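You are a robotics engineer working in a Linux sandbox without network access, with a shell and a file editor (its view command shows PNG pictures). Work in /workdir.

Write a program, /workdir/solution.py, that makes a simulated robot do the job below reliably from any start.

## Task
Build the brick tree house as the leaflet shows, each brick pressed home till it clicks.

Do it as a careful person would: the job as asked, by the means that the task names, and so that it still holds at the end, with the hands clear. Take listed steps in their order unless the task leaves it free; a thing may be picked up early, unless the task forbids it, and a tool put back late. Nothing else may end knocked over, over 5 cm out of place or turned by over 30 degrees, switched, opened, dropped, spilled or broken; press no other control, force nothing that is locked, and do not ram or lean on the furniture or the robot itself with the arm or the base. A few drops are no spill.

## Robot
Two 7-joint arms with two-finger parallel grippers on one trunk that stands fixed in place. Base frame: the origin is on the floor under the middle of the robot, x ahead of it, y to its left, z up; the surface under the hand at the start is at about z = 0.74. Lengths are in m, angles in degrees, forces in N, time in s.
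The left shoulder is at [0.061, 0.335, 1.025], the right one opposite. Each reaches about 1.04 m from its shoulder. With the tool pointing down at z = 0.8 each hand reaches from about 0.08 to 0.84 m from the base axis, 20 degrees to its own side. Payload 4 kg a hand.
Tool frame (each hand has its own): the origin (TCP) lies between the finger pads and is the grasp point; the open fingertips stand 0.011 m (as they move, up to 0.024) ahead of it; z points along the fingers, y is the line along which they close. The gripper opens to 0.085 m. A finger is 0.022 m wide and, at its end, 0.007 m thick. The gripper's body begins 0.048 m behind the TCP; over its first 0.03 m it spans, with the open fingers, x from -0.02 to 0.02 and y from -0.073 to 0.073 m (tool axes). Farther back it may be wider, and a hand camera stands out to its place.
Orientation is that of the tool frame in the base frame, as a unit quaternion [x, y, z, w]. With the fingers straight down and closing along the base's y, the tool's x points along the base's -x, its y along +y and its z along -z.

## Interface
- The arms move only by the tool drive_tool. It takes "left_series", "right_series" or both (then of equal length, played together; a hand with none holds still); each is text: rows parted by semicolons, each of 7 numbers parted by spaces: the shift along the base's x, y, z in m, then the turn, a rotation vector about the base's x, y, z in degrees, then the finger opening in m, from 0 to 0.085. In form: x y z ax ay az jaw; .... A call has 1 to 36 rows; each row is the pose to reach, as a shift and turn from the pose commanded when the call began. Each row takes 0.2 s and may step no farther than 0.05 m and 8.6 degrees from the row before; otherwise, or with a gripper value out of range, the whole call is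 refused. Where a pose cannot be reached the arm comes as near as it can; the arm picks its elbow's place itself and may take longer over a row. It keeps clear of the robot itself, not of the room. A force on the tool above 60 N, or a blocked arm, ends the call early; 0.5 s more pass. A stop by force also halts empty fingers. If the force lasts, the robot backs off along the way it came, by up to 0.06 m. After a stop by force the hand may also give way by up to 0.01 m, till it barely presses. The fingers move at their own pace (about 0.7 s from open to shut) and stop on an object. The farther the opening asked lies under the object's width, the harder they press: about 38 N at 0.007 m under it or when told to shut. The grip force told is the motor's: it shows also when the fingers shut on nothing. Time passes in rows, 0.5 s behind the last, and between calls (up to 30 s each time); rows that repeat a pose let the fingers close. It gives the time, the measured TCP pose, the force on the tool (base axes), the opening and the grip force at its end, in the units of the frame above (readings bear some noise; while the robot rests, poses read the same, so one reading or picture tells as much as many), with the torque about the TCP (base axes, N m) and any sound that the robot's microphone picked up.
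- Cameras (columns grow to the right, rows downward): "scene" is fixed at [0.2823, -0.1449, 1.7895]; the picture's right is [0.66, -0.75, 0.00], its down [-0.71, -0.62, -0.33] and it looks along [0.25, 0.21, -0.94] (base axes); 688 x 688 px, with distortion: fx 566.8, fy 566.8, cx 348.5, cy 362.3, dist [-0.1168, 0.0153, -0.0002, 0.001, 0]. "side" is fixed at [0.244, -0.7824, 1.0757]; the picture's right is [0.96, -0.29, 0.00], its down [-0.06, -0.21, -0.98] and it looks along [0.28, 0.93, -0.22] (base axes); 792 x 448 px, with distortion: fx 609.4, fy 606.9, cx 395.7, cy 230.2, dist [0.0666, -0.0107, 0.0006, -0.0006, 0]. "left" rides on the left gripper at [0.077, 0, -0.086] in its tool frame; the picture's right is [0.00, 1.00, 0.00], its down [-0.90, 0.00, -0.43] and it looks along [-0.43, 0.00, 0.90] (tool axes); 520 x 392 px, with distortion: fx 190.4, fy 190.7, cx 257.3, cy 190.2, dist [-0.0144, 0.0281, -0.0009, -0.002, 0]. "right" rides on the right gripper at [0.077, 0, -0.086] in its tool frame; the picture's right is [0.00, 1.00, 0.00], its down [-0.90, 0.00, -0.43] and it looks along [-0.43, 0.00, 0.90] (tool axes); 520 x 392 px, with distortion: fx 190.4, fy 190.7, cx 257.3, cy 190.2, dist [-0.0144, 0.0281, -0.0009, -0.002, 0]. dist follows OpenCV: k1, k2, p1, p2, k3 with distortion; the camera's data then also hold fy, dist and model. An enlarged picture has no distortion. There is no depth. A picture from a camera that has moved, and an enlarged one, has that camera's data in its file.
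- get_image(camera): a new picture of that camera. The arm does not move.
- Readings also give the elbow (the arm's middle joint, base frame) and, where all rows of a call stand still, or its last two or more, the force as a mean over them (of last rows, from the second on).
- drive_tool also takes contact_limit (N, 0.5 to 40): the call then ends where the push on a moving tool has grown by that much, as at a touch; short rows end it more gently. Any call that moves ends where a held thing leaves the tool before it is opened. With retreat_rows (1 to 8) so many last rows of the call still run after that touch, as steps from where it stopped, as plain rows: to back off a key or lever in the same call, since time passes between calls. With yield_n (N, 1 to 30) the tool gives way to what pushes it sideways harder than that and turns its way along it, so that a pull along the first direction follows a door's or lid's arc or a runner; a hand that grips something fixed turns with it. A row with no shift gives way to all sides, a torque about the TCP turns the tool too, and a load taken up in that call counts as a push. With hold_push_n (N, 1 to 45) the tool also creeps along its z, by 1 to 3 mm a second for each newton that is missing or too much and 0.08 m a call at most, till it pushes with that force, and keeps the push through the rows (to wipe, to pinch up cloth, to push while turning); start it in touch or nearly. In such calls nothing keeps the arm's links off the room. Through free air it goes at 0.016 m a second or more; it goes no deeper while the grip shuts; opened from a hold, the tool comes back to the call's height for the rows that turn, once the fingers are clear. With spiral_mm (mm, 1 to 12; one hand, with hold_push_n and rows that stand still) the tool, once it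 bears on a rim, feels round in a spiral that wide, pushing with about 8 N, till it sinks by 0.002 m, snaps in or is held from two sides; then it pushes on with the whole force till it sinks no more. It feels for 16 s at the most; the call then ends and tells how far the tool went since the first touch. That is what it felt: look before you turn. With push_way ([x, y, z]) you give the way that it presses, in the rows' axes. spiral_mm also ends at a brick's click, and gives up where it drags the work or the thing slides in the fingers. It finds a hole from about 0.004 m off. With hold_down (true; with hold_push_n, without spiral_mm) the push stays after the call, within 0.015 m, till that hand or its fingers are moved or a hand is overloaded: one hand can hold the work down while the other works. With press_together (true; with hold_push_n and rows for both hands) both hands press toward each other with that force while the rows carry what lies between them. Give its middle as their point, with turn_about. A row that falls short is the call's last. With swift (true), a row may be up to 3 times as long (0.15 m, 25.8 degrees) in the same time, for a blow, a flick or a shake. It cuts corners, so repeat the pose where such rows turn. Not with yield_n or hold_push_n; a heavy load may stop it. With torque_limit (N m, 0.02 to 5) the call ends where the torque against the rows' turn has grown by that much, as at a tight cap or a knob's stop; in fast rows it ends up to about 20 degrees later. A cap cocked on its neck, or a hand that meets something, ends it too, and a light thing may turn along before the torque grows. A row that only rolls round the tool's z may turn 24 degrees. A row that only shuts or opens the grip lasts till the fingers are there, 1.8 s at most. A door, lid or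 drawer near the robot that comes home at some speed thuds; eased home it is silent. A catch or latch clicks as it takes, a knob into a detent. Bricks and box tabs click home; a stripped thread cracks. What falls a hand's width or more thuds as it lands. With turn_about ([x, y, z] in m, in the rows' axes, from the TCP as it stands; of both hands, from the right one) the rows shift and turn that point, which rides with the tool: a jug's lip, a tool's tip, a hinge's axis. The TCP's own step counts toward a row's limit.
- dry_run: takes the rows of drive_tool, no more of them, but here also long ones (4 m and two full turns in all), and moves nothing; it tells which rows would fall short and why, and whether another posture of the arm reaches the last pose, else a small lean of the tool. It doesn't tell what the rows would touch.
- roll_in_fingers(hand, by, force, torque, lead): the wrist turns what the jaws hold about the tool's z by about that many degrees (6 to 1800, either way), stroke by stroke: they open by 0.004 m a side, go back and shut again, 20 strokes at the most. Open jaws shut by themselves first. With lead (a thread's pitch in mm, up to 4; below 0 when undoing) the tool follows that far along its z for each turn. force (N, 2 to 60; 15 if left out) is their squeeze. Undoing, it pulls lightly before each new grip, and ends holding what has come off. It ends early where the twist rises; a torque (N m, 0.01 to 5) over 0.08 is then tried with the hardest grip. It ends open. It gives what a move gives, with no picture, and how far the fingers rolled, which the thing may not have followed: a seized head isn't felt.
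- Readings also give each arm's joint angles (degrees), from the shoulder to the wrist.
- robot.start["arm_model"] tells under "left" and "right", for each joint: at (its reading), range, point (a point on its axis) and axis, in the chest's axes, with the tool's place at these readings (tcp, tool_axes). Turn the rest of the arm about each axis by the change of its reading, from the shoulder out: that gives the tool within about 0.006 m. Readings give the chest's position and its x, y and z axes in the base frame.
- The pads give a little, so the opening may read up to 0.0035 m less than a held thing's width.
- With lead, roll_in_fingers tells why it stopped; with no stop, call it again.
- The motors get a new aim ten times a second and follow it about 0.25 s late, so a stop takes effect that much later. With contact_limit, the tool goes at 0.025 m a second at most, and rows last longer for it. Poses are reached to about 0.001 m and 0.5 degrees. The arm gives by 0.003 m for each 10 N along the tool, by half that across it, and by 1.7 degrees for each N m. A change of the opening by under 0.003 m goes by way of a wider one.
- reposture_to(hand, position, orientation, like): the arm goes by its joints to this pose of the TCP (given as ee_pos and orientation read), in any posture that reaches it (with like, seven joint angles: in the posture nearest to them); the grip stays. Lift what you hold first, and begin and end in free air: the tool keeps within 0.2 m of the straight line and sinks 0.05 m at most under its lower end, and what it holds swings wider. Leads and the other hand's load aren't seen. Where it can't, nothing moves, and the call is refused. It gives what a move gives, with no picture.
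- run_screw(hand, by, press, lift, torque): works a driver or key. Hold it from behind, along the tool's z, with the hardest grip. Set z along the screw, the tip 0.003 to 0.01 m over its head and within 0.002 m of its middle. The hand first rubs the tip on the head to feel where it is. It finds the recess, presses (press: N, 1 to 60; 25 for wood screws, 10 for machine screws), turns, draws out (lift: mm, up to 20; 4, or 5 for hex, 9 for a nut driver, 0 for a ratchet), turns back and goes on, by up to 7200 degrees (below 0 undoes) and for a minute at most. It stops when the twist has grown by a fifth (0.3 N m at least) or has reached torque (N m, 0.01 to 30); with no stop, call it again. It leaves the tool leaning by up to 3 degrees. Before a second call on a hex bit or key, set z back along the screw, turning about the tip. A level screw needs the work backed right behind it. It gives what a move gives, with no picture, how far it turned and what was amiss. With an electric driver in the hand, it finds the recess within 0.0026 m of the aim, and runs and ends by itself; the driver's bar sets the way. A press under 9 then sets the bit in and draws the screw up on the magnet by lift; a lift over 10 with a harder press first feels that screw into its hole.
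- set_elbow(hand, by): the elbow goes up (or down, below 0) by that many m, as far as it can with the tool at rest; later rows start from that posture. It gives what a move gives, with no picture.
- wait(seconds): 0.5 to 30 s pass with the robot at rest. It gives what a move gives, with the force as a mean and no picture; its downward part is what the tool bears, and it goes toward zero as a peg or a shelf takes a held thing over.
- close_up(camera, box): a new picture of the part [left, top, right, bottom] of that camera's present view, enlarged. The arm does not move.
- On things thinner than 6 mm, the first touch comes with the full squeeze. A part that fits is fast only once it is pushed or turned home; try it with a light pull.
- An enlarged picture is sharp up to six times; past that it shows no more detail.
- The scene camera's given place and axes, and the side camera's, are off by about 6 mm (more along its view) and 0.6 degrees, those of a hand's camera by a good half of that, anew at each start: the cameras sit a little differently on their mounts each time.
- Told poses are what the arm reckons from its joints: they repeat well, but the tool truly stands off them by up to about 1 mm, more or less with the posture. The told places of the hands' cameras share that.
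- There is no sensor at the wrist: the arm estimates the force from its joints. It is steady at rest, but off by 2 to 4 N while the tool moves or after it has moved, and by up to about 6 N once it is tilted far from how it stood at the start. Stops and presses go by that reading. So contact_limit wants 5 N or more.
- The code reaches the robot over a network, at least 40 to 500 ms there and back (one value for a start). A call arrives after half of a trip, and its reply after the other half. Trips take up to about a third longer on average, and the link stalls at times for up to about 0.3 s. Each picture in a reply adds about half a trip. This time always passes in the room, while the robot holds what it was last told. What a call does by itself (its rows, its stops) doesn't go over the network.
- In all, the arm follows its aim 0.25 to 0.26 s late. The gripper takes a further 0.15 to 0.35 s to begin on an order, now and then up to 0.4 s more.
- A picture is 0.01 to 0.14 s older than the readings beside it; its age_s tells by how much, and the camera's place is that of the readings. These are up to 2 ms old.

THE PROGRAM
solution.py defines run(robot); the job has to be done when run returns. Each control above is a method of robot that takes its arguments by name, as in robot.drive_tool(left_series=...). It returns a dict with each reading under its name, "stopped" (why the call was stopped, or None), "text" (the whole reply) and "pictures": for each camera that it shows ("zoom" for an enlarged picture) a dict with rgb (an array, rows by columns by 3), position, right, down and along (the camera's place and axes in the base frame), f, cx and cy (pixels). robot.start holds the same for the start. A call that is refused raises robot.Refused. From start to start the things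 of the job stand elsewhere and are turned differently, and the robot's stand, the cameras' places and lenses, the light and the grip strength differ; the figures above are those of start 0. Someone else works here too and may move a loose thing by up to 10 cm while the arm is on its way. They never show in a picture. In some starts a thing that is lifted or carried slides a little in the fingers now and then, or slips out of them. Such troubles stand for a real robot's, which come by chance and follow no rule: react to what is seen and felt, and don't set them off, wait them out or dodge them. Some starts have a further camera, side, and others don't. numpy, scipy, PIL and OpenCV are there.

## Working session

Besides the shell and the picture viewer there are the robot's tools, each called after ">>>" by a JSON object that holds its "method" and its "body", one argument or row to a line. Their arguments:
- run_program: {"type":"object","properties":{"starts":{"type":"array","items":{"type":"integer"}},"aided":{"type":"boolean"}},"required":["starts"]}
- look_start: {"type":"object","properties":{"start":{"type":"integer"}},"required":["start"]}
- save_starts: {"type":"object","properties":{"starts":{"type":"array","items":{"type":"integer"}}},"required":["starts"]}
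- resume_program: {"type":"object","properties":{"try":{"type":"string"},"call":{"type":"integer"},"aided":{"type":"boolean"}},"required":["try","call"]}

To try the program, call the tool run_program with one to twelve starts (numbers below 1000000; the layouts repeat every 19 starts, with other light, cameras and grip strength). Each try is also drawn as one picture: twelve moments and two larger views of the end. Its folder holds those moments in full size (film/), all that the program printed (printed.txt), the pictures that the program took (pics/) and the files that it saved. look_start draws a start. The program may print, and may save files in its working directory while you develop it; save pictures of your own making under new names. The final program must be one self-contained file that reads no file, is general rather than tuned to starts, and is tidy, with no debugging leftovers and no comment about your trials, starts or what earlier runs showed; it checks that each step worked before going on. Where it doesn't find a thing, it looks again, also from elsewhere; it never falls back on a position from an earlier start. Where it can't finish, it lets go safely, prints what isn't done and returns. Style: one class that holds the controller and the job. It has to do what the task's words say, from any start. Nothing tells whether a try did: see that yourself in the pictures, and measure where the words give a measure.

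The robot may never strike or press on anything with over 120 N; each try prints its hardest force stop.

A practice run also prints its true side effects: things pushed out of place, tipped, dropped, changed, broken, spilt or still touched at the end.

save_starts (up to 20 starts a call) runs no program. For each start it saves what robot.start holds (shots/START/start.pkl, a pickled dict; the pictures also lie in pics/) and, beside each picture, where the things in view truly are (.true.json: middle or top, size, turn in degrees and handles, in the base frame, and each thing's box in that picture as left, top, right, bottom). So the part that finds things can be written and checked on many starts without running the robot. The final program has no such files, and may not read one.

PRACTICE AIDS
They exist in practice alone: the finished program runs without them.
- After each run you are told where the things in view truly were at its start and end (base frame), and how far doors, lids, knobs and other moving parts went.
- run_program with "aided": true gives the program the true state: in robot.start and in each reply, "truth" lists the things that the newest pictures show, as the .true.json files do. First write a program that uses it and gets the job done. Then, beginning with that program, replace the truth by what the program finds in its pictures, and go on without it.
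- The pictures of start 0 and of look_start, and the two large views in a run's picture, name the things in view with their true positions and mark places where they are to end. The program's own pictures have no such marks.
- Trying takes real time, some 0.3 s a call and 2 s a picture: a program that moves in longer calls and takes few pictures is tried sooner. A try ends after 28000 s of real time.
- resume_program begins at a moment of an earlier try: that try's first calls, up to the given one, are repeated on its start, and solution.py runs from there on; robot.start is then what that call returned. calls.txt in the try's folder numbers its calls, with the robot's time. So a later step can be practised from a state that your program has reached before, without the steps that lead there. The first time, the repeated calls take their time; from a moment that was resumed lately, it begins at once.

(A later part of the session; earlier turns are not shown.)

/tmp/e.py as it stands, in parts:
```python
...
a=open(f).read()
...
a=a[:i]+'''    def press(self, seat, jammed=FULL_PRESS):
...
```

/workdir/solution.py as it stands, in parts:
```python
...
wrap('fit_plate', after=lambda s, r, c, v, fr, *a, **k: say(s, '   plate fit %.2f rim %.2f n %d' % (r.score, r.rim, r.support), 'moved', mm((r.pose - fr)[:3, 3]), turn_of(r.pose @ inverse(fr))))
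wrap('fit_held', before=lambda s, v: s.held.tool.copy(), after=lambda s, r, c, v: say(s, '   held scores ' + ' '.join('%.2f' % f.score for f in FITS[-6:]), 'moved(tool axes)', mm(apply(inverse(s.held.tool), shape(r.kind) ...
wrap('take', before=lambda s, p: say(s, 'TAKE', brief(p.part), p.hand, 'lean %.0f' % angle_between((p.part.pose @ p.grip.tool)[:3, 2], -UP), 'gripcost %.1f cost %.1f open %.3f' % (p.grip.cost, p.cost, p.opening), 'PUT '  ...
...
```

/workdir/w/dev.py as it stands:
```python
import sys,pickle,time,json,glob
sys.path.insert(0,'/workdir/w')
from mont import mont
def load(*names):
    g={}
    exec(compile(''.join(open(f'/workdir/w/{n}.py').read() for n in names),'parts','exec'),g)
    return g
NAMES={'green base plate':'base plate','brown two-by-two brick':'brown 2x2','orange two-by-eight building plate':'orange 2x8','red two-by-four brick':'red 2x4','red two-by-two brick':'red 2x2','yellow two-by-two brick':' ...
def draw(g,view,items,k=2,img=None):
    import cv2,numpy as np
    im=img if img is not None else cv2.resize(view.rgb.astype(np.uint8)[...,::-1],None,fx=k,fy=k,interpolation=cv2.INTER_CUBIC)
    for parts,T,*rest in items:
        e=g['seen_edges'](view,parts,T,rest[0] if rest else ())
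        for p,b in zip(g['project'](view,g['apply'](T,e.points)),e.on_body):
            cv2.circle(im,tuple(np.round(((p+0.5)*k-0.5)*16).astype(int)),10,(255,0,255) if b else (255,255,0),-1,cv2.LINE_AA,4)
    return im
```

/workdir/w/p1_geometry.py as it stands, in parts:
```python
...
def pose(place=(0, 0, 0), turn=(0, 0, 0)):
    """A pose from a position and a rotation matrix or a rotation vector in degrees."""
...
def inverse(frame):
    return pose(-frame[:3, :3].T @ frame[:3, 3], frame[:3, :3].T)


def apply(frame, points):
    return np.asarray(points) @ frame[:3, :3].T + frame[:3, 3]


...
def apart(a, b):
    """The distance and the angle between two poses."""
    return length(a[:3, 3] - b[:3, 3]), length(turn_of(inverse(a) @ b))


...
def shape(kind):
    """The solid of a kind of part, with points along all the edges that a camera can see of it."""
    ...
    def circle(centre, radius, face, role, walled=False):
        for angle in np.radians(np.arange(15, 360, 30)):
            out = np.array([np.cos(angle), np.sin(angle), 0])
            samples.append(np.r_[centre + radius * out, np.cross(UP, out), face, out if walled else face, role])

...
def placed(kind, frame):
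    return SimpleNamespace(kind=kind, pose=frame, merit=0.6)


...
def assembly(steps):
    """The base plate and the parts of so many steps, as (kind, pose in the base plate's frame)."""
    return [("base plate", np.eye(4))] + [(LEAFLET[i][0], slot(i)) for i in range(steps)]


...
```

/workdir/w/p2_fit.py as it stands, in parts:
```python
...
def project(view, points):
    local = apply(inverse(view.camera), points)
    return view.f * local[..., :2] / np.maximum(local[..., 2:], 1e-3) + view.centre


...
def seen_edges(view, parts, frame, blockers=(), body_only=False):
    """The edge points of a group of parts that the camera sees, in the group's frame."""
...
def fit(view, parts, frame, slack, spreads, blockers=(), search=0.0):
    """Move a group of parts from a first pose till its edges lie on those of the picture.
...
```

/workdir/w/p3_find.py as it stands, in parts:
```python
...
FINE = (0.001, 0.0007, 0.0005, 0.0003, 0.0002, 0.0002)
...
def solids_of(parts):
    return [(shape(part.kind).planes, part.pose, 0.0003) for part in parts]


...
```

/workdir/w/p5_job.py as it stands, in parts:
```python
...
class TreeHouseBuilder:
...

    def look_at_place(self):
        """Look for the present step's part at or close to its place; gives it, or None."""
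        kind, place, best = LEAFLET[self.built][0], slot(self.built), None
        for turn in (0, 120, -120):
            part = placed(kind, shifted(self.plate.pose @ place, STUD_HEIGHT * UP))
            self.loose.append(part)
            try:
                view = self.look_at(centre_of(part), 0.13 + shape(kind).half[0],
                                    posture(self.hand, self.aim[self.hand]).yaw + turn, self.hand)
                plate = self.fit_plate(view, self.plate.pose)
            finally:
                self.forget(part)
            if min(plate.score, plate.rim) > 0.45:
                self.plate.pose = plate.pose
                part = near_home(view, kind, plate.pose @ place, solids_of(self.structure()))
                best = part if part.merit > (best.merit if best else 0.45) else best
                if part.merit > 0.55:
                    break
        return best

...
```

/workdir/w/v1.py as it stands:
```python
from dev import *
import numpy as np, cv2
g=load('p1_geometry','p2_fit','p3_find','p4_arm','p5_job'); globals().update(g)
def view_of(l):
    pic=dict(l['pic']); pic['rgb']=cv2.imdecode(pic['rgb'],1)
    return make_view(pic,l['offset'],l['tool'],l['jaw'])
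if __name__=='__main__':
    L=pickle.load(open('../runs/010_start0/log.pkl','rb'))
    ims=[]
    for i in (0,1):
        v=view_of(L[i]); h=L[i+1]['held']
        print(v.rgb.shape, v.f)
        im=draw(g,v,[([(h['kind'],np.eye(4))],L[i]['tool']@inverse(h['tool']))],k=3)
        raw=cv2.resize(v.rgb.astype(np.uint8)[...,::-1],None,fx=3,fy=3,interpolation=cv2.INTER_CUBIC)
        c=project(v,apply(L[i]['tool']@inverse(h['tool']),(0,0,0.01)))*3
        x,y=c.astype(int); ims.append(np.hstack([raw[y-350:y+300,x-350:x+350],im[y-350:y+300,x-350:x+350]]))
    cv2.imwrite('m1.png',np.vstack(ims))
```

>>> {"method": "run_program", "body": {
  "starts": [390953,490837,19164],
  "aided": true
}}

```text
start 390953: the program ran to its end; ended at 942 s after 669 calls; force stops 0; side effects: none; picture: runs/042_start390953/film.png
truly, at the start (base frame, m): green base plate middle [0.458, 0.05, 0.753], turned 80.0 degrees; brown two-by-two brick middle [0.74, 0.469, 0.763], turned 111.0 degrees; brown two-by-two brick middle [0.681, 0.293, 0.763], turned -106.0 degrees; brown two-by-two brick middle [0.463, -0.092, 0.752], turned 73.0 degrees; brown two-by-two brick middle [0.714, 0.091, 0.763], turned -60.0 degrees; orange two-by-eight building plate middle [0.785, -0.201, 0.756], turned 28.0 degrees; red two-by-four brick middle [0.719, 0.201, 0.763], turned 71.0 degrees; brown two-by-two brick middle [0.789, 0.179, 0.763], turned 78.0 degrees; yellow two-by-two brick middle [0.577, 0.243, 0.763], turned -80.0 degrees; red two-by-two brick middle [0.562, 0.044, 0.763], turned 90.0 degrees; brown two-by-two brick middle [0.487, 0.333, 0.763], turned -4.0 degrees; blue two-by-two sloped brick middle [0.803, 0.501, 0.763], turned -120.0 degrees; blue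 two-by-two sloped brick middle [0.628, -0.269, 0.763], turned 117.0 degrees; green two-by-six brick middle [0.645, 0.524, 0.763], turned -8.0 degrees; light green two-by-four brick middle [0.596, -0.02, 0.763], turned -87.0 degrees; green two-by-two brick middle [0.598, 0.13, 0.763], turned 62.0 degrees
truly, at the end (base frame, m): green base plate middle [0.551, 0.018, 0.756], turned 83.0 degrees; brown two-by-two brick middle [0.545, -0.03, 0.788], turned -7.0 degrees; brown two-by-two brick middle [0.556, 0.066, 0.769], turned -7.0 degrees; brown two-by-two brick middle [0.557, 0.066, 0.814], turned -7.0 degrees; brown two-by-two brick middle [0.556, 0.066, 0.788], turned -97.0 degrees; orange two-by-eight building plate middle [0.551, 0.018, 0.801], turned -97.0 degrees; red two-by-four brick middle [0.547, -0.014, 0.814], turned 83.0 degrees; brown two-by-two brick middle [0.557, 0.066, 0.833], turned -7.0 degrees; yellow two-by-two brick middle [0.545, -0.03, 0.833], turned -97.0 degrees; red two-by-two brick middle [0.549, 0.002, 0.833], turned 83.0 degrees; brown two-by-two brick middle [0.545, -0.03, 0.769], turned -97.0 degrees; blue two-by-two sloped brick middle [0.549, 0.002, 0.852], turned 83.0 degrees; blue two-by-two sloped brick middle [0.545, -0.03, 0.852], turned -97.0 degrees; green two-by-six brick middle [0.557, 0.066, 0.852], turned -97.0 degrees; light green two-by-four brick middle [0.557, 0.066, 0.872], turned -97.0 degrees; green two-by-two brick middle [0.557, 0.066, 0.891], turned 83.0 degrees
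Trying again: the green 2x2 is not between the fingers.
Trying again: the held brown 2x2 can't be made out.
Trying again: the brown 2x2 is not between the fingers.
Trying again: the held brown 2x2 can't be made out.
Trying again: the held brown 2x2 can't be made out.
Trying again: the held brown 2x2 can't be made out.
Trying again: the orange 2x8 is not between the fingers.
Trying again: the held brown 2x2 can't be made out.
The tree house is built, and every part has clicked home.
real 1413 cpu 165 sim 942 pics 118 calls 669

start 490837: the program ran to its end; ended at 715 s after 489 calls; force stops 0; side effects: none; picture: runs/042_start490837/film.png
truly, at the start (base frame, m): green base plate middle [0.536, 0.155, 0.756], turned -123.0 degrees; brown two-by-two brick middle [0.502, 0.518, 0.763], turned -9.0 degrees; brown two-by-two brick middle [0.494, 0.427, 0.763], turned 119.0 degrees; brown two-by-two brick middle [0.813, -0.068, 0.763], turned -150.0 degrees; brown two-by-two brick middle [0.691, 0.348, 0.763], turned -23.0 degrees; orange two-by-eight building plate middle [0.634, -0.275, 0.756], turned -165.0 degrees; red two-by-four brick middle [0.604, -0.113, 0.763], turned 160.0 degrees; brown two-by-two brick middle [0.522, 0.366, 0.763], turned 124.0 degrees; yellow two-by-two brick middle [0.649, 0.499, 0.763], turned -19.0 degrees; red two-by-two brick middle [0.578, -0.202, 0.763], turned -63.0 degrees; brown two-by-two brick middle [0.707, 0.235, 0.763], turned 112.0 degrees; blue two-by-two sloped brick middle [0.791, 0.31, 0.763], turned -74.0 degrees; blue two-by-two sloped brick middle [0.461, -0.064, 0.752], turned 117.0 degrees; green two-by-six brick middle [0.819, 0.179, 0.763], turned -105.0 degrees; light green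 two-by-four brick middle [0.791, -0.154, 0.763], turned -169.0 degrees; green two-by-two brick middle [0.738, 0.099, 0.763], turned -165.0 degrees
truly, at the end (base frame, m): green base plate middle [0.588, 0.158, 0.756], turned -138.0 degrees; brown two-by-two brick middle [0.624, 0.191, 0.769], turned 42.0 degrees; brown two-by-two brick middle [0.624, 0.191, 0.788], turned 132.0 degrees; brown two-by-two brick middle [0.624, 0.19, 0.833], turned -138.0 degrees; brown two-by-two brick middle [0.553, 0.126, 0.769], turned 42.0 degrees; orange two-by-eight building plate middle [0.588, 0.158, 0.801], turned -138.0 degrees; red two-by-four brick middle [0.565, 0.137, 0.814], turned -138.0 degrees; brown two-by-two brick middle [0.553, 0.126, 0.788], turned -138.0 degrees; yellow two-by-two brick middle [0.553, 0.126, 0.833], turned 42.0 degrees; red two-by-two brick middle [0.576, 0.147, 0.833], turned -48.0 degrees; brown two-by-two brick middle [0.624, 0.19, 0.814], turned 132.0 degrees; blue two-by-two sloped brick middle [0.576, 0.147, 0.852], turned 43.0 degrees; blue two-by-two sloped brick middle [0.553, 0.126, 0.852], turned -138.0 degrees; green two-by-six brick middle [0.624, 0.19, 0.852], turned -138.0 degrees; light green two-by-four brick middle [0.624, 0.19, 0.872], turned -138.0 degrees; green two-by-two brick middle [0.624, 0.191, 0.891], turned -137.0 degrees
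Trying again: the light green 2x4 doesn't stand in its place.
The tree house is built, and every part has clicked home.
real 1098 cpu 98 sim 715 pics 86 calls 489

start 19164: the program ran to its end; ended at 765 s after 496 calls; force stops 0; side effects: none; picture: runs/042_start19164/film.png
truly, at the start (base frame, m): green base plate middle [0.843, 0.024, 0.755], turned -137.0 degrees; brown two-by-two brick middle [0.469, 0.312, 0.758], turned -126.0 degrees; brown two-by-two brick middle [0.664, 0.574, 0.763], turned -114.0 degrees; brown two-by-two brick middle [0.704, 0.063, 0.763], turned 126.0 degrees; brown two-by-two brick middle [0.761, 0.222, 0.763], turned 26.0 degrees; orange two-by-eight building plate middle [0.718, -0.155, 0.756], turned -154.0 degrees; red two-by-four brick middle [0.497, 0.171, 0.763], turned -147.0 degrees; brown two-by-two brick middle [0.632, 0.16, 0.763], turned 89.0 degrees; yellow two-by-two brick middle [0.533, 0.534, 0.763], turned 83.0 degrees; red two-by-two brick middle [0.611, -0.235, 0.763], turned -107.0 degrees; brown two-by-two brick middle [0.492, 0.448, 0.763], turned 81.0 degrees; blue two-by-two sloped brick middle [0.588, 0.228, 0.763], turned 155.0 degrees; blue two-by-two sloped brick middle [0.595, -0.162, 0.763], turned 83.0 degrees; green two-by-six brick middle [0.797, 0.574, 0.763], turned -98.0 degrees; light green two-by-four brick middle [0.61, 0.099, 0.763], turned 85.0 degrees; green two-by-two brick middle [0.487, -0.152, 0.763], turned 114.0 degrees
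truly, at the end (base frame, m): green base plate middle [0.628, 0.033, 0.756], turned -132.0 degrees; brown two-by-two brick middle [0.66, 0.069, 0.833], turned -131.0 degrees; brown two-by-two brick middle [0.66, 0.069, 0.788], turned -131.0 degrees; brown two-by-two brick middle [0.66, 0.069, 0.769], turned -131.0 degrees; brown two-by-two brick middle [0.66, 0.069, 0.814], turned 49.0 degrees; orange two-by-eight building plate middle [0.628, 0.033, 0.801], turned -131.0 degrees; red two-by-four brick middle [0.607, 0.009, 0.814], turned -131.0 degrees; brown two-by-two brick middle [0.596, -0.003, 0.788], turned -131.0 degrees; yellow two-by-two brick middle [0.596, -0.003, 0.833], turned 139.0 degrees; red two-by-two brick middle [0.618, 0.021, 0.833], turned -131.0 degrees; brown two-by-two brick middle [0.596, -0.003, 0.769], turned 139.0 degrees; blue two-by-two sloped brick middle [0.596, -0.003, 0.852], turned -131.0 degrees; blue two-by-two sloped brick middle [0.618, 0.021, 0.852], turned 49.0 degrees; green two-by-six brick middle [0.66, 0.069, 0.852], turned 49.0 degrees; light green two-by-four brick middle [0.66, 0.07, 0.871], turned 49.0 degrees; green two-by-two brick middle [0.66, 0.07, 0.891], turned -132.0 degrees
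The tree house is built, and every part has clicked home.
real 1177 cpu 119 sim 765 pics 85 calls 496
```

```bash
cd /workdir/w; cp final_v1.txt ../solution.py; T=../runs/042_start390953/trace.txt; grep 'held scores\|TAKE \|pic.*\(align\|engage\)\|PRESSED' $T | sed 's/moved(tool axes)//; s/gripcost.*SEAT/SEAT/; s/\[[^]]*\] 0.1[0-9]$//' | awk '$1<520' | cut -c1-130 | grep -B1 -A0 '!! held\|TAKE ' | grep -v '^--' | head -50; echo; grep -o 'held scores [0-9. ]*' $T | awk '{m=0; for(i=3;i<=8;i++) if($i>m) m=$i; printf "%s ", m}'; echo; grep -o 'plate fit [0-9.]* rim [0-9.]*' $T | awk '{printf "%s ", ($3<$5?$3:$5)}'; echo; cat v9.py
```

```text
  119 c64   TAKE red 2x2@[561  43 761] tilt0 yaw0 m0.69 left lean 0 gripcost 0.0 cost 0.8 open 0.048 PUT red 2x2@[581 320 761] til
  140 c77   TAKE light green 2x4@[595 -21 761] tilt0 yaw94 m0.61 left lean 0 gripcost 0.0 cost 0.7 open 0.048 PUT light green 2x4@
  159 c90   TAKE green 2x2@[596 129 761] tilt0 yaw-117 m0.75 left lean 0 gripcost 0.0 cost 0.6 open 0.048 PUT green 2x2@[561 400 7
  179 c103  TAKE green 2x2@[596 128 761] tilt0 yaw64 m0.67 left lean 0 gripcost 0.0 cost 0.9 open 0.048 PUT green 2x2@[621 180 761
  216 c126  TAKE brown 2x2@[486 331 761] tilt0 yaw87 m0.70 left lean 0 SEAT 0
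  230 c137    pic 23 engage left 
  230 c137     !! held scores ['0.29', '0.29', '0.29', '0.30', '0.24', '0.22']
  232 c139    !! TAKE UP AGAIN
  234 c142  TAKE brown 2x2@[546 -29 771] tilt1 yaw81 m0.55 right lean 1 SEAT 0
  253 c154    PRESSED 0 sunk True F 14 grip 29.7 clicked
  264 c164  TAKE brown 2x2@[680 291 761] tilt0 yaw74 m0.68 left lean 0 SEAT 1
  277 c174    !! TAKE UP AGAIN
  298 c189  TAKE brown 2x2@[661 256 761] tilt0 yaw62 m0.71 left lean 0 SEAT 1
  314 c200    pic 34 engage left 
  314 c200     !! held scores ['0.39', '0.39', '0.38', '0.40', '0.25', '0.30']
  317 c202    !! TAKE UP AGAIN
  334 c213  TAKE brown 2x2@[562  68 772] tilt2 yaw80 m0.47 right lean 2 SEAT 1
  360 c231    PRESSED 1 sunk True F 11 grip 29.0 clicked
  373 c241  TAKE brown 2x2@[739 468 761] tilt0 yaw22 m0.69 left lean 0 SEAT 2
  389 c252    pic 44 engage left 
  389 c252     !! held scores ['0.39', '0.39', '0.38', '0.39', '0.27', '0.22']
  392 c254    !! TAKE UP AGAIN
  394 c257  TAKE brown 2x2@[543 -28 790] tilt1 yaw81 m0.56 right lean 1 SEAT 2
  416 c272    PRESSED 2 sunk True F 12 grip 29.9 clicked
  428 c282  TAKE brown 2x2@[713  90 761] tilt0 yaw-149 m0.64 left lean 0 SEAT 3
  441 c293    pic 51 engage left 
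  441 c293     !! held scores ['0.43', '0.43', '0.42', '0.43', '0.31', '0.34']
  444 c295    !! TAKE UP AGAIN
  455 c304  TAKE brown 2x2@[557  66 790] tilt0 yaw81 m0.54 right lean 0 SEAT 3
  476 c319    PRESSED 3 sunk True F 13 grip 29.0 clicked
  484 c328  TAKE orange 2x8@[ 785 -201  754] tilt0 yaw28 m0.85 right lean 7 SEAT 4
  496 c337    !! TAKE UP AGAIN

0.49 0 0.63 0.47 0 0.64 0.67 0.67 0.46 0 0.69 0.69 0.52 0 0.68 0.69 0.82 0.81 0.73 0.59 0.57 0.49 0 0.71 0.73 0.70 0.69 0.53 0.49 0.53 0.54 0.51 0.81 0.74 0.54 0.57 0.57 0.61 0.47 0.67 0.59 0.65 0.59 
0.74 0.74 0.74 0.74 0.74 0.74 0.74 0.68 0.68 0.68 0.68 0.68 0.68 0.68 0.70 0.65 0.88 0.85 0.66 0.67 0.68 0.61 0.52 0.66 0.57 0.67 0.70 0.73 0.79 0.54 0.56 0.75 0.76 0.75 0.65 0.65 0.48 0.62 0.61 0.58 0.67 0.57 0.55 0.58 0.67 0.67 0.69 0.63 0.56 0.60 0.65 0.72 0.60 0.52 0.59 0.59 0.67 0.58 0.58 0.66 0.64 0.64 0.67 0.63 0.68 0.65 0.64 0.69 0.68 0.66 0.57 0.61 0.60 0.62 0.62 0.63 0.60 0.58 0.60 0.62 0.60 0.59 0.57 
# v9.py run:idx ... raw pictures, 3 per row
from v1 import *
ims=[];Ls={}
for a in sys.argv[1:]:
    r,i=a.split(':'); L=Ls.setdefault(r,None) or pickle.load(open('../runs/%s/log.pkl'%r,'rb')); Ls[r]=L; l=L[int(i)]
    im=cv2.imdecode(l['pic']['rgb'],1)[...,::-1].copy(); cv2.putText(im,'%s %s'%(a[-9:],l['tag']),(5,20),0,0.6,(0,0,255),2); ims.append(cv2.resize(im,(520,392)))
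while len(ims)%3: ims.append(ims[0]*0)
cv2.imwrite('m1.png',np.vstack([np.hstack(ims[i:i+3]) for i in range(0,len(ims),3)]))
```

```bash
cd /workdir/w; cat > v10.py <<'E'
from v1 import *
L=pickle.load(open('../runs/042_start390953/log.pkl','rb')); ims=[]
for i in map(int,sys.argv[1:]):
    l=L[i]; v=view_of(l); h=l['held']; F=l['tool']@inverse(h['tool'])
    raw=cv2.resize(v.rgb.astype(np.uint8)[...,::-1],None,fx=2,fy=2,interpolation=cv2.INTER_CUBIC)
    c=(project(v,apply(F,(0,0,0.01)))*2).astype(int); x,y=np.clip(c,(200,190),(840,594))
    br=(255*(raw/255.)**0.5).astype(np.uint8); ov=br.copy()
    e=seen_edges(v,[(h['kind'],np.eye(4))],F)
    for p in project(v,apply(F,e.points)): cv2.circle(ov,(int(p[0]*2+.5),int(p[1]*2+.5)),1,(0,255,255),-1)
    ims.append(np.hstack([a[y-190:y+190,x-200:x+200] for a in (raw,br,ov)])); print(i,l['hand'],l['tag'],v.f,v.rgb[c[1]//2,c[0]//2])
cv2.imwrite('m1.png',np.vstack(ims))
E
python3 v10.py 22 23 44; sed -n 1,42p p2_fit.py
```

```text
22 left align 469.1 [4. 2. 1.]
23 left engage 469.1 [5. 3. 1.]
44 left engage 469.1 [5. 3. 1.]


# ---------------------------------------------------------------- fitting shapes to pictures

def camera_of(picture):
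    axes = np.c_[picture["right"], picture["down"], picture["along"]]
    return pose(picture["position"], Rotation.from_matrix(axes).as_matrix())


def make_view(picture, offset, tool, opening):
    """A hand camera's enlarged picture, with the camera's pose and the fingers that hide part of it."""
    rgb, fingers = picture["rgb"].astype(np.float32), hand_boxes(opening)[:8]
    view = SimpleNamespace(rgb=rgb, camera=camera_of(picture) @ pose(offset), f=picture["f"], blurred={}, slopes={},
                           centre=np.array([picture["cx"], picture["cy"]]), size=np.array(rgb.shape[1::-1]),
                           blockers=[(box_planes(*box), tool, -0.002) for box in fingers])
    view.hidden = np.any([paint(view, apply(tool, box_corners(*box)), 0.004) for box in fingers], 0)
    view.model, hsv = np.zeros_like(view.hidden), balanced(view)
    view.masks = {colour: colour_mask(hsv, colour) & ~view.hidden for colour in COLOURS}
    return view


def project(view, points):
    local = apply(inverse(view.camera), points)
    return view.f * local[..., :2] / np.maximum(local[..., 2:], 1e-3) + view.centre


def unproject(view, pixels, height):
    """The points at a height that are seen at these pixels."""
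    pixels = np.asarray(pixels, float)
    rays = np.concatenate([(pixels - view.centre) / view.f, np.ones(pixels.shape[:-1] + (1,))], -1)
    rays = rays @ view.camera[:3, :3].T
    return view.camera[:3, 3] + rays * (height - view.camera[2, 3]) / np.minimum(rays[..., 2:], -1e-3)


def in_picture(view, pixels, margin=2):
    return ((pixels > margin) & (pixels < view.size - 1 - margin)).all(-1)


def pixels_per_metre(view, point):
    return view.f / max(apply(inverse(view.camera), point)[2], 0.02)
```

View /workdir/w/m1.png

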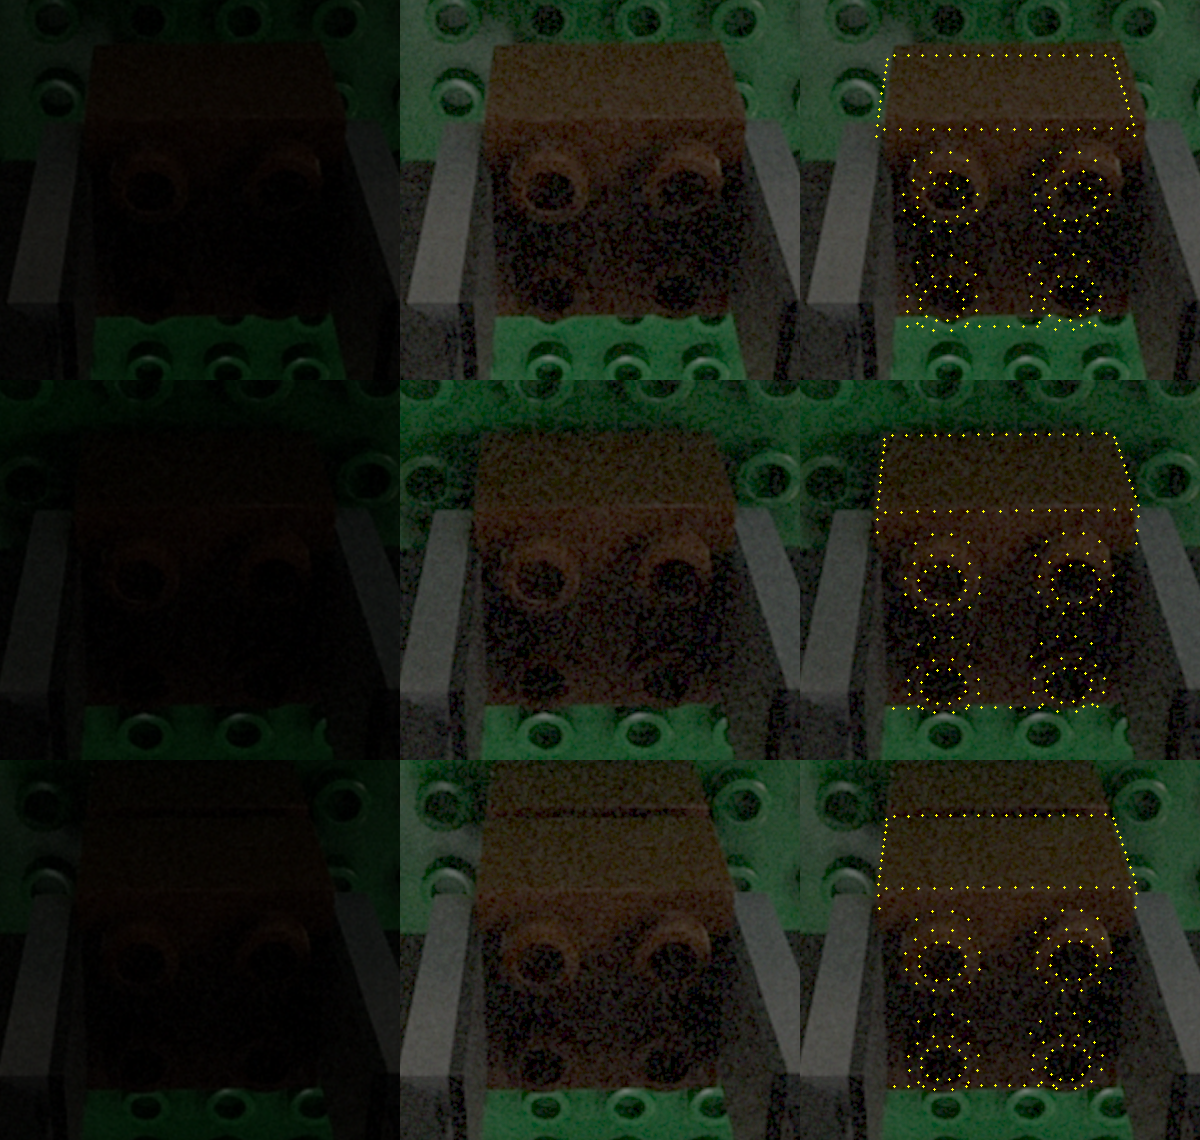

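```bash
cd /workdir/w; cat > t22.py <<'E'
from v1 import *
B=TreeHouseBuilder
def level(v):
    h,w=v.rgb.shape[:2]; return float(np.median(v.rgb[h//4:3*h//4,w//4:3*w//4].max(2)))
def gained(v,g):
    return SimpleNamespace(**{**vars(v),'rgb':v.rgb*np.float32(g),'blurred':{},'slopes':{}})
if __name__=='__main__':
  for d in sorted(glob.glob('../runs/04[02]_*'))[int(sys.argv[1])::2]:
    L=pickle.load(open(d+'/log.pkl','rb')); by={}
    for i,l in enumerate(L):
        rgb=cv2.imdecode(l['pic']['rgb'],1); by.setdefault(l['tag'],[]).append(level(SimpleNamespace(rgb=rgb)))
    print(d[8:],{k:(int(min(x)),int(np.median(x))) for k,x in by.items() if k in('align','engage','look_at_place','inspect','take_stock','survey','find_plate')})
    rows=[]
    for i,l in enumerate(L):
        if l['tag']!='engage' or l['held']['kind'] not in('brown 2x2','green 2x6'): continue
        v=view_of(l); rows.append((level(v),i,v))
    for lv,i,v in sorted(rows,key=lambda r:r[0])[:3 if '390953' in d else 1]:
        l=L[i]; h=l['held']; F=l['tool']@inverse(h['tool']); st=solids_of([placed(k,l['plate']@p) for k,p in assembly(l['built'])]); out=[]
        axes=np.abs(h['tool'][:3,:3]); slack=(*axes@(0.005,0.002,0.005),*axes@(1,8,1))
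        for g in (1,2,3,4):
            w=gained(v,g); r=fit(w,[(h['kind'],np.eye(4))],F,slack,FINE[1:],st)
            bad=max(fit(w,[(h['kind'],np.eye(4))],l['tool']@pose(s)@inverse(h['tool']),slack,FINE[1:],st).score for s in ((0.005,0.003,0),(-0.005,-0.003,0),(0.006,0,-0.003),(-0.004,0,0.005)))
            out.append('g%d %.2f/%.2f (%.1f)'%(g,r.score,bad,1000*apart(r.pose,F)[0]))
        print('    ',i,h['kind'],'level',lv,' '.join(out))
E
export OMP_NUM_THREADS=1 OPENBLAS_NUM_THREADS=1; (timeout 300 python3 t22.py 0 > o1.txt & timeout 300 python3 t22.py 1 > o2.txt; wait); cat o1.txt o2.txt | sed "s/'//g; s/look_at_place/lap/" | cut -c1-190
```

```text
040_start139904 {survey: (122, 155), find_plate: (95, 95), inspect: (90, 130), align: (44, 79), engage: (42, 61), lap: (52, 90), take_stock: (119, 119)}
     28 brown 2x2 level 42.0 g1 0.79/0.78 (0.4) g2 0.85/0.84 (0.4) g3 0.87/0.86 (0.4) g4 0.88/0.87 (0.4)
040_start211379 {survey: (151, 167), find_plate: (142, 146), inspect: (86, 133), align: (45, 80), engage: (33, 74), lap: (78, 136), take_stock: (166, 166)}
     19 brown 2x2 level 33.0 g1 0.68/0.68 (0.2) g2 0.77/0.76 (0.2) g3 0.80/0.79 (0.2) g4 0.81/0.81 (0.2)
040_start329981 {survey: (168, 187), take_stock: (134, 148), find_plate: (136, 136), inspect: (82, 129), align: (46, 84), engage: (37, 85), lap: (60, 125)}
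     24 brown 2x2 level 37.0 g1 0.79/0.79 (0.3) g2 0.86/0.85 (0.2) g3 0.88/0.87 (0.2) g4 0.89/0.88 (0.2)
040_start567564 {survey: (124, 142), find_plate: (124, 126), inspect: (77, 116), take_stock: (133, 139), align: (39, 59), engage: (29, 52), lap: (53, 78)}
     20 brown 2x2 level 29.0 g1 0.72/0.69 (0.4) g2 0.79/0.77 (0.3) g3 0.80/0.80 (0.3) g4 0.82/0.81 (0.3)
040_start671653 {survey: (134, 158), find_plate: (136, 136), inspect: (91, 123), align: (45, 84), engage: (40, 80), lap: (55, 101), take_stock: (158, 158)}
     17 brown 2x2 level 40.0 g1 0.69/0.68 (0.3) g2 0.77/0.76 (0.3) g3 0.79/0.78 (0.3) g4 0.80/0.79 (0.3)
040_start726295 {survey: (122, 128), find_plate: (89, 104), inspect: (85, 113), align: (45, 64), engage: (41, 57), lap: (59, 105), take_stock: (111, 125)}
     18 brown 2x2 level 41.0 g1 0.76/0.75 (0.2) g2 0.83/0.82 (0.2) g3 0.85/0.85 (0.3) g4 0.86/0.86 (0.3)
042_start19164 {survey: (155, 165), take_stock: (98, 98), find_plate: (88, 118), inspect: (113, 136), align: (49, 78), engage: (40, 63), lap: (64, 104)}
     34 brown 2x2 level 40.0 g1 0.73/0.72 (0.8) g2 0.79/0.78 (0.8) g3 0.81/0.80 (0.8) g4 0.82/0.82 (0.8)
042_start490837 {survey: (119, 129), find_plate: (99, 100), inspect: (65, 93), align: (34, 57), engage: (26, 52), lap: (44, 90)}
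     18 brown 2x2 level 26.0 g1 0.65/0.64 (0.6) g2 0.76/0.76 (0.7) g3 0.81/0.80 (0.6) g4 0.83/0.81 (0.6)
040_start184029 {survey: (142, 151), find_plate: (102, 128), inspect: (85, 112), align: (44, 72), engage: (43, 71), lap: (52, 103), take_stock: (117, 117)}
     18 brown 2x2 level 43.0 g1 0.71/0.71 (0.2) g2 0.79/0.78 (0.2) g3 0.81/0.81 (0.2) g4 0.82/0.82 (0.2)
040_start256821 {survey: (143, 160), find_plate: (106, 122), inspect: (104, 131), align: (51, 78), engage: (47, 73), lap: (62, 115)}
     34 brown 2x2 level 47.0 g1 0.76/0.75 (0.5) g2 0.81/0.81 (0.5) g3 0.83/0.83 (0.5) g4 0.85/0.84 (0.5)
040_start360467 {survey: (107, 139), find_plate: (101, 111), inspect: (87, 105), align: (37, 58), engage: (31, 41), lap: (54, 93)}
     22 brown 2x2 level 31.0 g1 0.74/0.73 (0.6) g2 0.81/0.81 (0.5) g3 0.84/0.84 (0.5) g4 0.86/0.85 (0.5)
040_start657666 {survey: (113, 142), find_plate: (100, 100), inspect: (93, 121), align: (35, 69), engage: (30, 65), lap: (50, 100)}
     17 brown 2x2 level 30.0 g1 0.61/0.61 (0.9) g2 0.72/0.71 (0.8) g3 0.76/0.64 (0.8) g4 0.78/0.66 (0.8)
040_start672765 {survey: (187, 189), find_plate: (184, 184), inspect: (101, 135), align: (42, 79), engage: (31, 71), lap: (78, 133)}
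     22 brown 2x2 level 31.0 g1 0.63/0.62 (0.6) g2 0.73/0.72 (0.6) g3 0.76/0.75 (0.6) g4 0.78/0.77 (0.6)
040_start8604 {survey: (107, 130), find_plate: (78, 78), inspect: (78, 107), align: (41, 69), engage: (38, 61), lap: (47, 82), take_stock: (115, 119)}
     61 brown 2x2 level 38.0 g1 0.71/0.70 (0.7) g2 0.76/0.75 (0.7) g3 0.78/0.77 (0.7) g4 0.79/0.78 (0.7)
042_start390953 {survey: (48, 86), find_plate: (36, 38), inspect: (27, 45), take_stock: (48, 50), align: (10, 22), engage: (9, 22), lap: (15, 44)}
     34 brown 2x2 level 9.0 g1 0.39/0.32 (0.6) g2 0.57/0.47 (0.6) g3 0.65/0.52 (0.6) g4 0.69/0.57 (0.6)
     23 brown 2x2 level 10.0 g1 0.29/0.28 (0.6) g2 0.46/0.38 (0.7) g3 0.55/0.41 (0.6) g4 0.60/0.46 (0.6)
     51 brown 2x2 level 10.0 g1 0.43/0.42 (0.2) g2 0.59/0.57 (0.2) g3 0.66/0.53 (0.3) g4 0.70/0.56 (0.3)
```

```bash
cd /workdir; cmp solution.py w/final_v1.txt && echo same; wc -l solution.py; grep -n "def make_view" -A40 w/p2_fit.py
```

```text
same
1884 solution.py
10:def make_view(picture, offset, tool, opening):
11-    """A hand camera's enlarged picture, with the camera's pose and the fingers that hide part of it."""
12-    rgb, fingers = picture["rgb"].astype(np.float32), hand_boxes(opening)[:8]
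13-    view = SimpleNamespace(rgb=rgb, camera=camera_of(picture) @ pose(offset), f=picture["f"], blurred={}, slopes={},
14-                           centre=np.array([picture["cx"], picture["cy"]]), size=np.array(rgb.shape[1::-1]),
15-                           blockers=[(box_planes(*box), tool, -0.002) for box in fingers])
16-    view.hidden = np.any([paint(view, apply(tool, box_corners(*box)), 0.004) for box in fingers], 0)
17-    view.model, hsv = np.zeros_like(view.hidden), balanced(view)
18-    view.masks = {colour: colour_mask(hsv, colour) & ~view.hidden for colour in COLOURS}
19-    return view
20-
21-
22-def project(view, points):
23-    local = apply(inverse(view.camera), points)
24-    return view.f * local[..., :2] / np.maximum(local[..., 2:], 1e-3) + view.centre
25-
26-
27-def unproject(view, pixels, height):
28-    """The points at a height that are seen at these pixels."""
29-    pixels = np.asarray(pixels, float)
30-    rays = np.concatenate([(pixels - view.centre) / view.f, np.ones(pixels.shape[:-1] + (1,))], -1)
31-    rays = rays @ view.camera[:3, :3].T
32-    return view.camera[:3, 3] + rays * (height - view.camera[2, 3]) / np.minimum(rays[..., 2:], -1e-3)
33-
34-
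35-def in_picture(view, pixels, margin=2):
36-    return ((pixels > margin) & (pixels < view.size - 1 - margin)).all(-1)
37-
38-
39-def pixels_per_metre(view, point):
40-    return view.f / max(apply(inverse(view.camera), point)[2], 0.02)
41-
42-
43-def behind_solid(eye, points, planes, shrink):
44-    """Which of the points are hidden from the eye by a convex solid."""
45-    room = planes[:, 3] - shrink - planes[:, :3] @ eye
46-    rate = (points - eye) @ planes[:, :3].T
47-    share = room / np.where(np.abs(rate) < 1e-12, 1e-12, rate)
48-    enter = np.where(rate < 0, share, 0).max(1)
49-    return enter < np.where(rate >= 0, share, 1).min(1).clip(max=1)
50-
```

```bash
cd /workdir/w; sed -n 1,10p p2_fit.py; sed -n 50,260p p2_fit.py; cat t22.py
```

```text
# ---------------------------------------------------------------- fitting shapes to pictures

def camera_of(picture):
    axes = np.c_[picture["right"], picture["down"], picture["along"]]
    return pose(picture["position"], Rotation.from_matrix(axes).as_matrix())


def make_view(picture, offset, tool, opening):


def behind_studs(eye, points, solid):
    """Which of the points (in a part's frame, as the eye) are hidden by its studs."""
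    rays = eye - points
    rise = np.where(np.abs(rays[:, 2]) < 1e-9, 1e-9, rays[:, 2])
    span = np.sort([(solid.height + z - points[:, 2]) / rise for z in (0, STUD_HEIGHT - 0.0002)], 0).clip(0, 1)
    to_stud = solid.studs[None] - points[:, None, :2]
    nearest = (to_stud * rays[:, None, :2]).sum(2) / (rays[:, :2] ** 2).sum(1)[:, None].clip(1e-12)
    nearest = nearest.clip(span[0][:, None], span[1][:, None])
    miss = ((to_stud - nearest[..., None] * rays[:, None, :2]) ** 2).sum(2).min(1)
    return (span[1] > span[0]) & (miss < (STUD_RADIUS - 0.0003) ** 2)


def seen_edges(view, parts, frame, blockers=(), body_only=False):
    """The edge points of a group of parts that the camera sees, in the group's frame."""
    eye = apply(inverse(frame), view.camera[:3, 3])
    found = []
    for kind, place in parts:
        solid, local_eye = shape(kind), apply(inverse(place), eye)
        rays = unit(local_eye - solid.points)
        first, second = ((rays * normals).sum(1) for normals in solid.faces)
        keep = np.where(solid.concave, np.minimum(first, second) > 0.15, np.maximum(first, second) > 0.03)
        keep &= solid.on_body | (not body_only)
        rim = keep & solid.on_body if len(solid.studs) > 16 else keep.copy()
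        keep[rim] = ~behind_studs(local_eye, solid.points[rim], solid)
        found.append(np.c_[apply(place, solid.points[keep]), solid.tangents[keep] @ place[:3, :3].T,
                           solid.on_body[keep]])
    found = np.concatenate(found)
    found = found[in_picture(view, project(view, apply(frame, found[:, :3])))]
    solids = [(shape(kind).planes, frame @ place, 0.0003) for kind, place in parts]
    for planes, place, shrink in solids + list(blockers) + view.blockers:
        back = inverse(place)
        found = found[~behind_solid(apply(back, view.camera[:3, 3]), apply(back @ frame, found[:, :3]), planes, shrink)]
    return SimpleNamespace(points=found[:, :3], tangents=found[:, 3:6], on_body=found[:, 6] > 0)


def edge_pixels(view, edges, frame):
    """Where edge points fall in the picture, and the edges' normals there."""
    pixels = project(view, apply(frame, edges.points))
    along = unit(project(view, apply(frame, edges.points + 1e-4 * edges.tangents)) - pixels)
    return pixels, along[:, ::-1] * (1, -1)


def edge_profiles(view, pixels, normals, reach, step):
    """The strength of colour change across each edge point, at offsets up to reach."""
    if step not in view.blurred:
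        view.blurred[step] = cv2.GaussianBlur(view.rgb + 8, (0, 0), 0.75 * step)
    count = int(np.ceil(reach / step)) + 2
    offsets = np.arange(-count, count + 1) * step
    grid = (pixels[:, None] + normals[:, None] * offsets[None, :, None]).astype(np.float32)
    sideways = (normals[:, None, ::-1] * (step, -step)).astype(np.float32)
    values = sum(cv2.remap(view.blurred[step], grid + k * sideways, None, cv2.INTER_LINEAR,
                           borderMode=cv2.BORDER_REPLICATE) for k in (-1, 0, 1)) / 3
    values *= 8 / np.sqrt(values.mean(1, keepdims=True))
    return offsets[1:-1], np.linalg.norm(values[:, 2:] - values[:, :-2], axis=2)


def edge_matches(view, pixels, normals, spread):
    """For each edge point the offset of the likeliest edge in the picture, and that edge's weight."""
    step = max(1, int(spread / 2))
    offsets, strength = edge_profiles(view, pixels, normals, 2.5 * spread, step)
    before, here, after = strength[:, :-2], strength[:, 1:-1], strength[:, 2:]
    exact = offsets[1:-1] + step * 0.5 * (after - before) / np.maximum(2 * here - before - after, 1e-6)
    weight = ((here >= before) & (here > after)) * here ** 2 / (here ** 2 + 100)
    best = (weight * np.sqrt(here) * np.exp(-0.5 * (exact / spread).clip(-9, 9) ** 2)).argmax(1)
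    rows = np.arange(len(pixels))
    return np.where(weight[rows, best] > 0, exact[rows, best], 0), weight[rows, best]


def best_shift(view, edges, frame, reach):
    """Slide a pose across the line of sight, by up to reach, to where its edges lie on the picture's.

    Gives how strong the picture's edges are there, and the pose.
    """
    scale = pixels_per_metre(view, frame[:3, 3])
    step = max(1, round(0.0006 * scale))
    if step not in view.slopes:
        image = cv2.GaussianBlur(16 * np.sqrt(view.rgb + 8), (0, 0), 0.9 * step)
        view.slopes[step] = [cv2.Sobel(image, cv2.CV_32F, *order, scale=step / 4) for order in ((1, 0), (0, 1))]
    pixels, normals = edge_pixels(view, edges, frame)
    pick = slice(None, None, max(1, len(pixels) // 500))
    pixels, normals, weight = pixels[pick], normals[pick], np.where(edges.on_body[pick], 1, 0.5)
    span = np.arange(-round(reach * scale / step), round(reach * scale / step) + 1) * step
    shifts = np.array(list(product(span, span)))
    grid = (pixels[:, None] + shifts[None]).astype(np.float32)
    change = sum(cv2.remap(slope, grid, None, cv2.INTER_NEAREST) * normals[:, k, None, None]
                 for k, slope in enumerate(view.slopes[step]))
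    strength = np.linalg.norm(change, axis=2)
    values = np.average(strength / (strength + 25), 0, weight)
    return values.max(), shifted(frame, view.camera[:3, :2] @ shifts[values.argmax()] / scale)


def fit(view, parts, frame, slack, spreads, blockers=(), search=0.0):
    """Move a group of parts from a first pose till its edges lie on those of the picture.

    slack tells how far the first pose may be off along (m) and about (degrees) its own axes;
    spreads are the shrinking distances (m) within which an edge is looked for. The result's score
    is the share of edges found, rim that of the bodies' edges; its support also grows with their number.
    """
    first, stiffness = frame, np.diag(1 / np.r_[slack[:3], np.radians(slack[3:])] ** 2)
    result = SimpleNamespace(pose=frame, score=0.0, rim=0.0, support=0.0)
    edges = seen_edges(view, parts, frame, blockers)
    if len(edges.points) < 20:
        return result
    if search:
        frame = best_shift(view, edges, frame, search)[1]
    scale = pixels_per_metre(view, apply(frame, edges.points.mean(0)))
    for index, spread in enumerate(spreads):
        if index == len(spreads) // 2 or index == len(spreads) - 1:
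            edges = seen_edges(view, parts, frame, blockers)
            if len(edges.points) < 20:
                return result
        share = np.where(edges.on_body, 1, 0.4 if spread < 0.0012 else 0.1)
        spread = max(spread * scale, 0.7)
        pixels, normals = edge_pixels(view, edges, frame)
        offsets, weight = edge_matches(view, pixels, normals, spread)
        weight = weight * share
        to_camera = inverse(view.camera) @ frame
        local = apply(to_camera, edges.points)
        pull = np.c_[normals, -(normals * local[:, :2]).sum(1) / local[:, 2]] * view.f / local[:, 2:]
        pull = pull @ to_camera[:3, :3]
        jacobian = np.c_[pull, np.cross(edges.points, pull)]
        so_far = inverse(first) @ frame
        so_far, move = np.r_[so_far[:3, 3], np.radians(turn_of(so_far))], np.zeros(6)
        for _ in range(4):
            robust = weight / (1 + ((offsets - jacobian @ move) / (0.6 * spread)) ** 2) / (1.5 * spread) ** 2
            move = np.linalg.solve((jacobian.T * robust) @ jacobian + stiffness,
                                   jacobian.T @ (robust * offsets) - stiffness @ so_far)
        frame = frame @ pose(move[:3], np.degrees(move[3:]))
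    tolerance = max(0.0003 * scale, 0.6)
    offsets, weight = edge_matches(view, *edge_pixels(view, edges, frame), tolerance)
    merit = weight * np.exp(-0.5 * (offsets / tolerance) ** 2)
    on_body = max(edges.on_body.sum(), 1)
    score = np.average(merit, weights=np.where(edges.on_body, 1,
                                               min(0.4, 0.5 * on_body / max(len(merit) - on_body, 1))))
    rim = merit[edges.on_body].sum() / on_body
    return SimpleNamespace(pose=frame, score=float(score), rim=float(rim), support=float((score - 0.35) * on_body))
from v1 import *
B=TreeHouseBuilder
def level(v):
    h,w=v.rgb.shape[:2]; return float(np.median(v.rgb[h//4:3*h//4,w//4:3*w//4].max(2)))
def gained(v,g):
    return SimpleNamespace(**{**vars(v),'rgb':v.rgb*np.float32(g),'blurred':{},'slopes':{}})
if __name__=='__main__':
  for d in sorted(glob.glob('../runs/04[02]_*'))[int(sys.argv[1])::2]:
    L=pickle.load(open(d+'/log.pkl','rb')); by={}
    for i,l in enumerate(L):
        rgb=cv2.imdecode(l['pic']['rgb'],1); by.setdefault(l['tag'],[]).append(level(SimpleNamespace(rgb=rgb)))
    print(d[8:],{k:(int(min(x)),int(np.median(x))) for k,x in by.items() if k in('align','engage','look_at_place','inspect','take_stock','survey','find_plate')})
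    rows=[]
    for i,l in enumerate(L):
        if l['tag']!='engage' or l['held']['kind'] not in('brown 2x2','green 2x6'): continue
        v=view_of(l); rows.append((level(v),i,v))
    for lv,i,v in sorted(rows,key=lambda r:r[0])[:3 if '390953' in d else 1]:
        l=L[i]; h=l['held']; F=l['tool']@inverse(h['tool']); st=solids_of([placed(k,l['plate']@p) for k,p in assembly(l['built'])]); out=[]
        axes=np.abs(h['tool'][:3,:3]); slack=(*axes@(0.005,0.002,0.005),*axes@(1,8,1))
        for g in (1,2,3,4):
            w=gained(v,g); r=fit(w,[(h['kind'],np.eye(4))],F,slack,FINE[1:],st)
            bad=max(fit(w,[(h['kind'],np.eye(4))],l['tool']@pose(s)@inverse(h['tool']),slack,FINE[1:],st).score for s in ((0.005,0.003,0),(-0.005,-0.003,0),(0.006,0,-0.003),(-0.004,0,0.005)))
            out.append('g%d %.2f/%.2f (%.1f)'%(g,r.score,bad,1000*apart(r.pose,F)[0]))
        print('    ',i,h['kind'],'level',lv,' '.join(out))
```

```bash
cd /workdir/w; grep -n "\.rgb\|balanced(" p*_*.py; cat mk.sh; ls ../ | head -60
```

```text
p2_fit.py:17:    view.model, hsv = np.zeros_like(view.hidden), balanced(view)
p2_fit.py:97:        view.blurred[step] = cv2.GaussianBlur(view.rgb + 8, (0, 0), 0.75 * step)
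p2_fit.py:128:        image = cv2.GaussianBlur(16 * np.sqrt(view.rgb + 8), (0, 0), 0.9 * step)
p3_find.py:35:def balanced(view):
p3_find.py:37:    rgb = cv2.GaussianBlur(view.rgb, (0, 0), 0.8) + 1
p3_find.py:60:        rgb = cv2.GaussianBlur(view.rgb, (0, 0), 1) + 4
#!/bin/bash
# mk.sh [extra dev files]: builds solution.py
cd /workdir/w; cat p1_geometry.py p2_fit.py p3_find.py p4_arm.py p5_job.py "$@" > ../solution.py; python3 -m pyflakes ../solution.py 2>/dev/null; python3 -c "import ast;ast.parse(open('../solution.py').read())"; wc -l ../solution.py
pics
runs
shots
solution.py
start0
w
```

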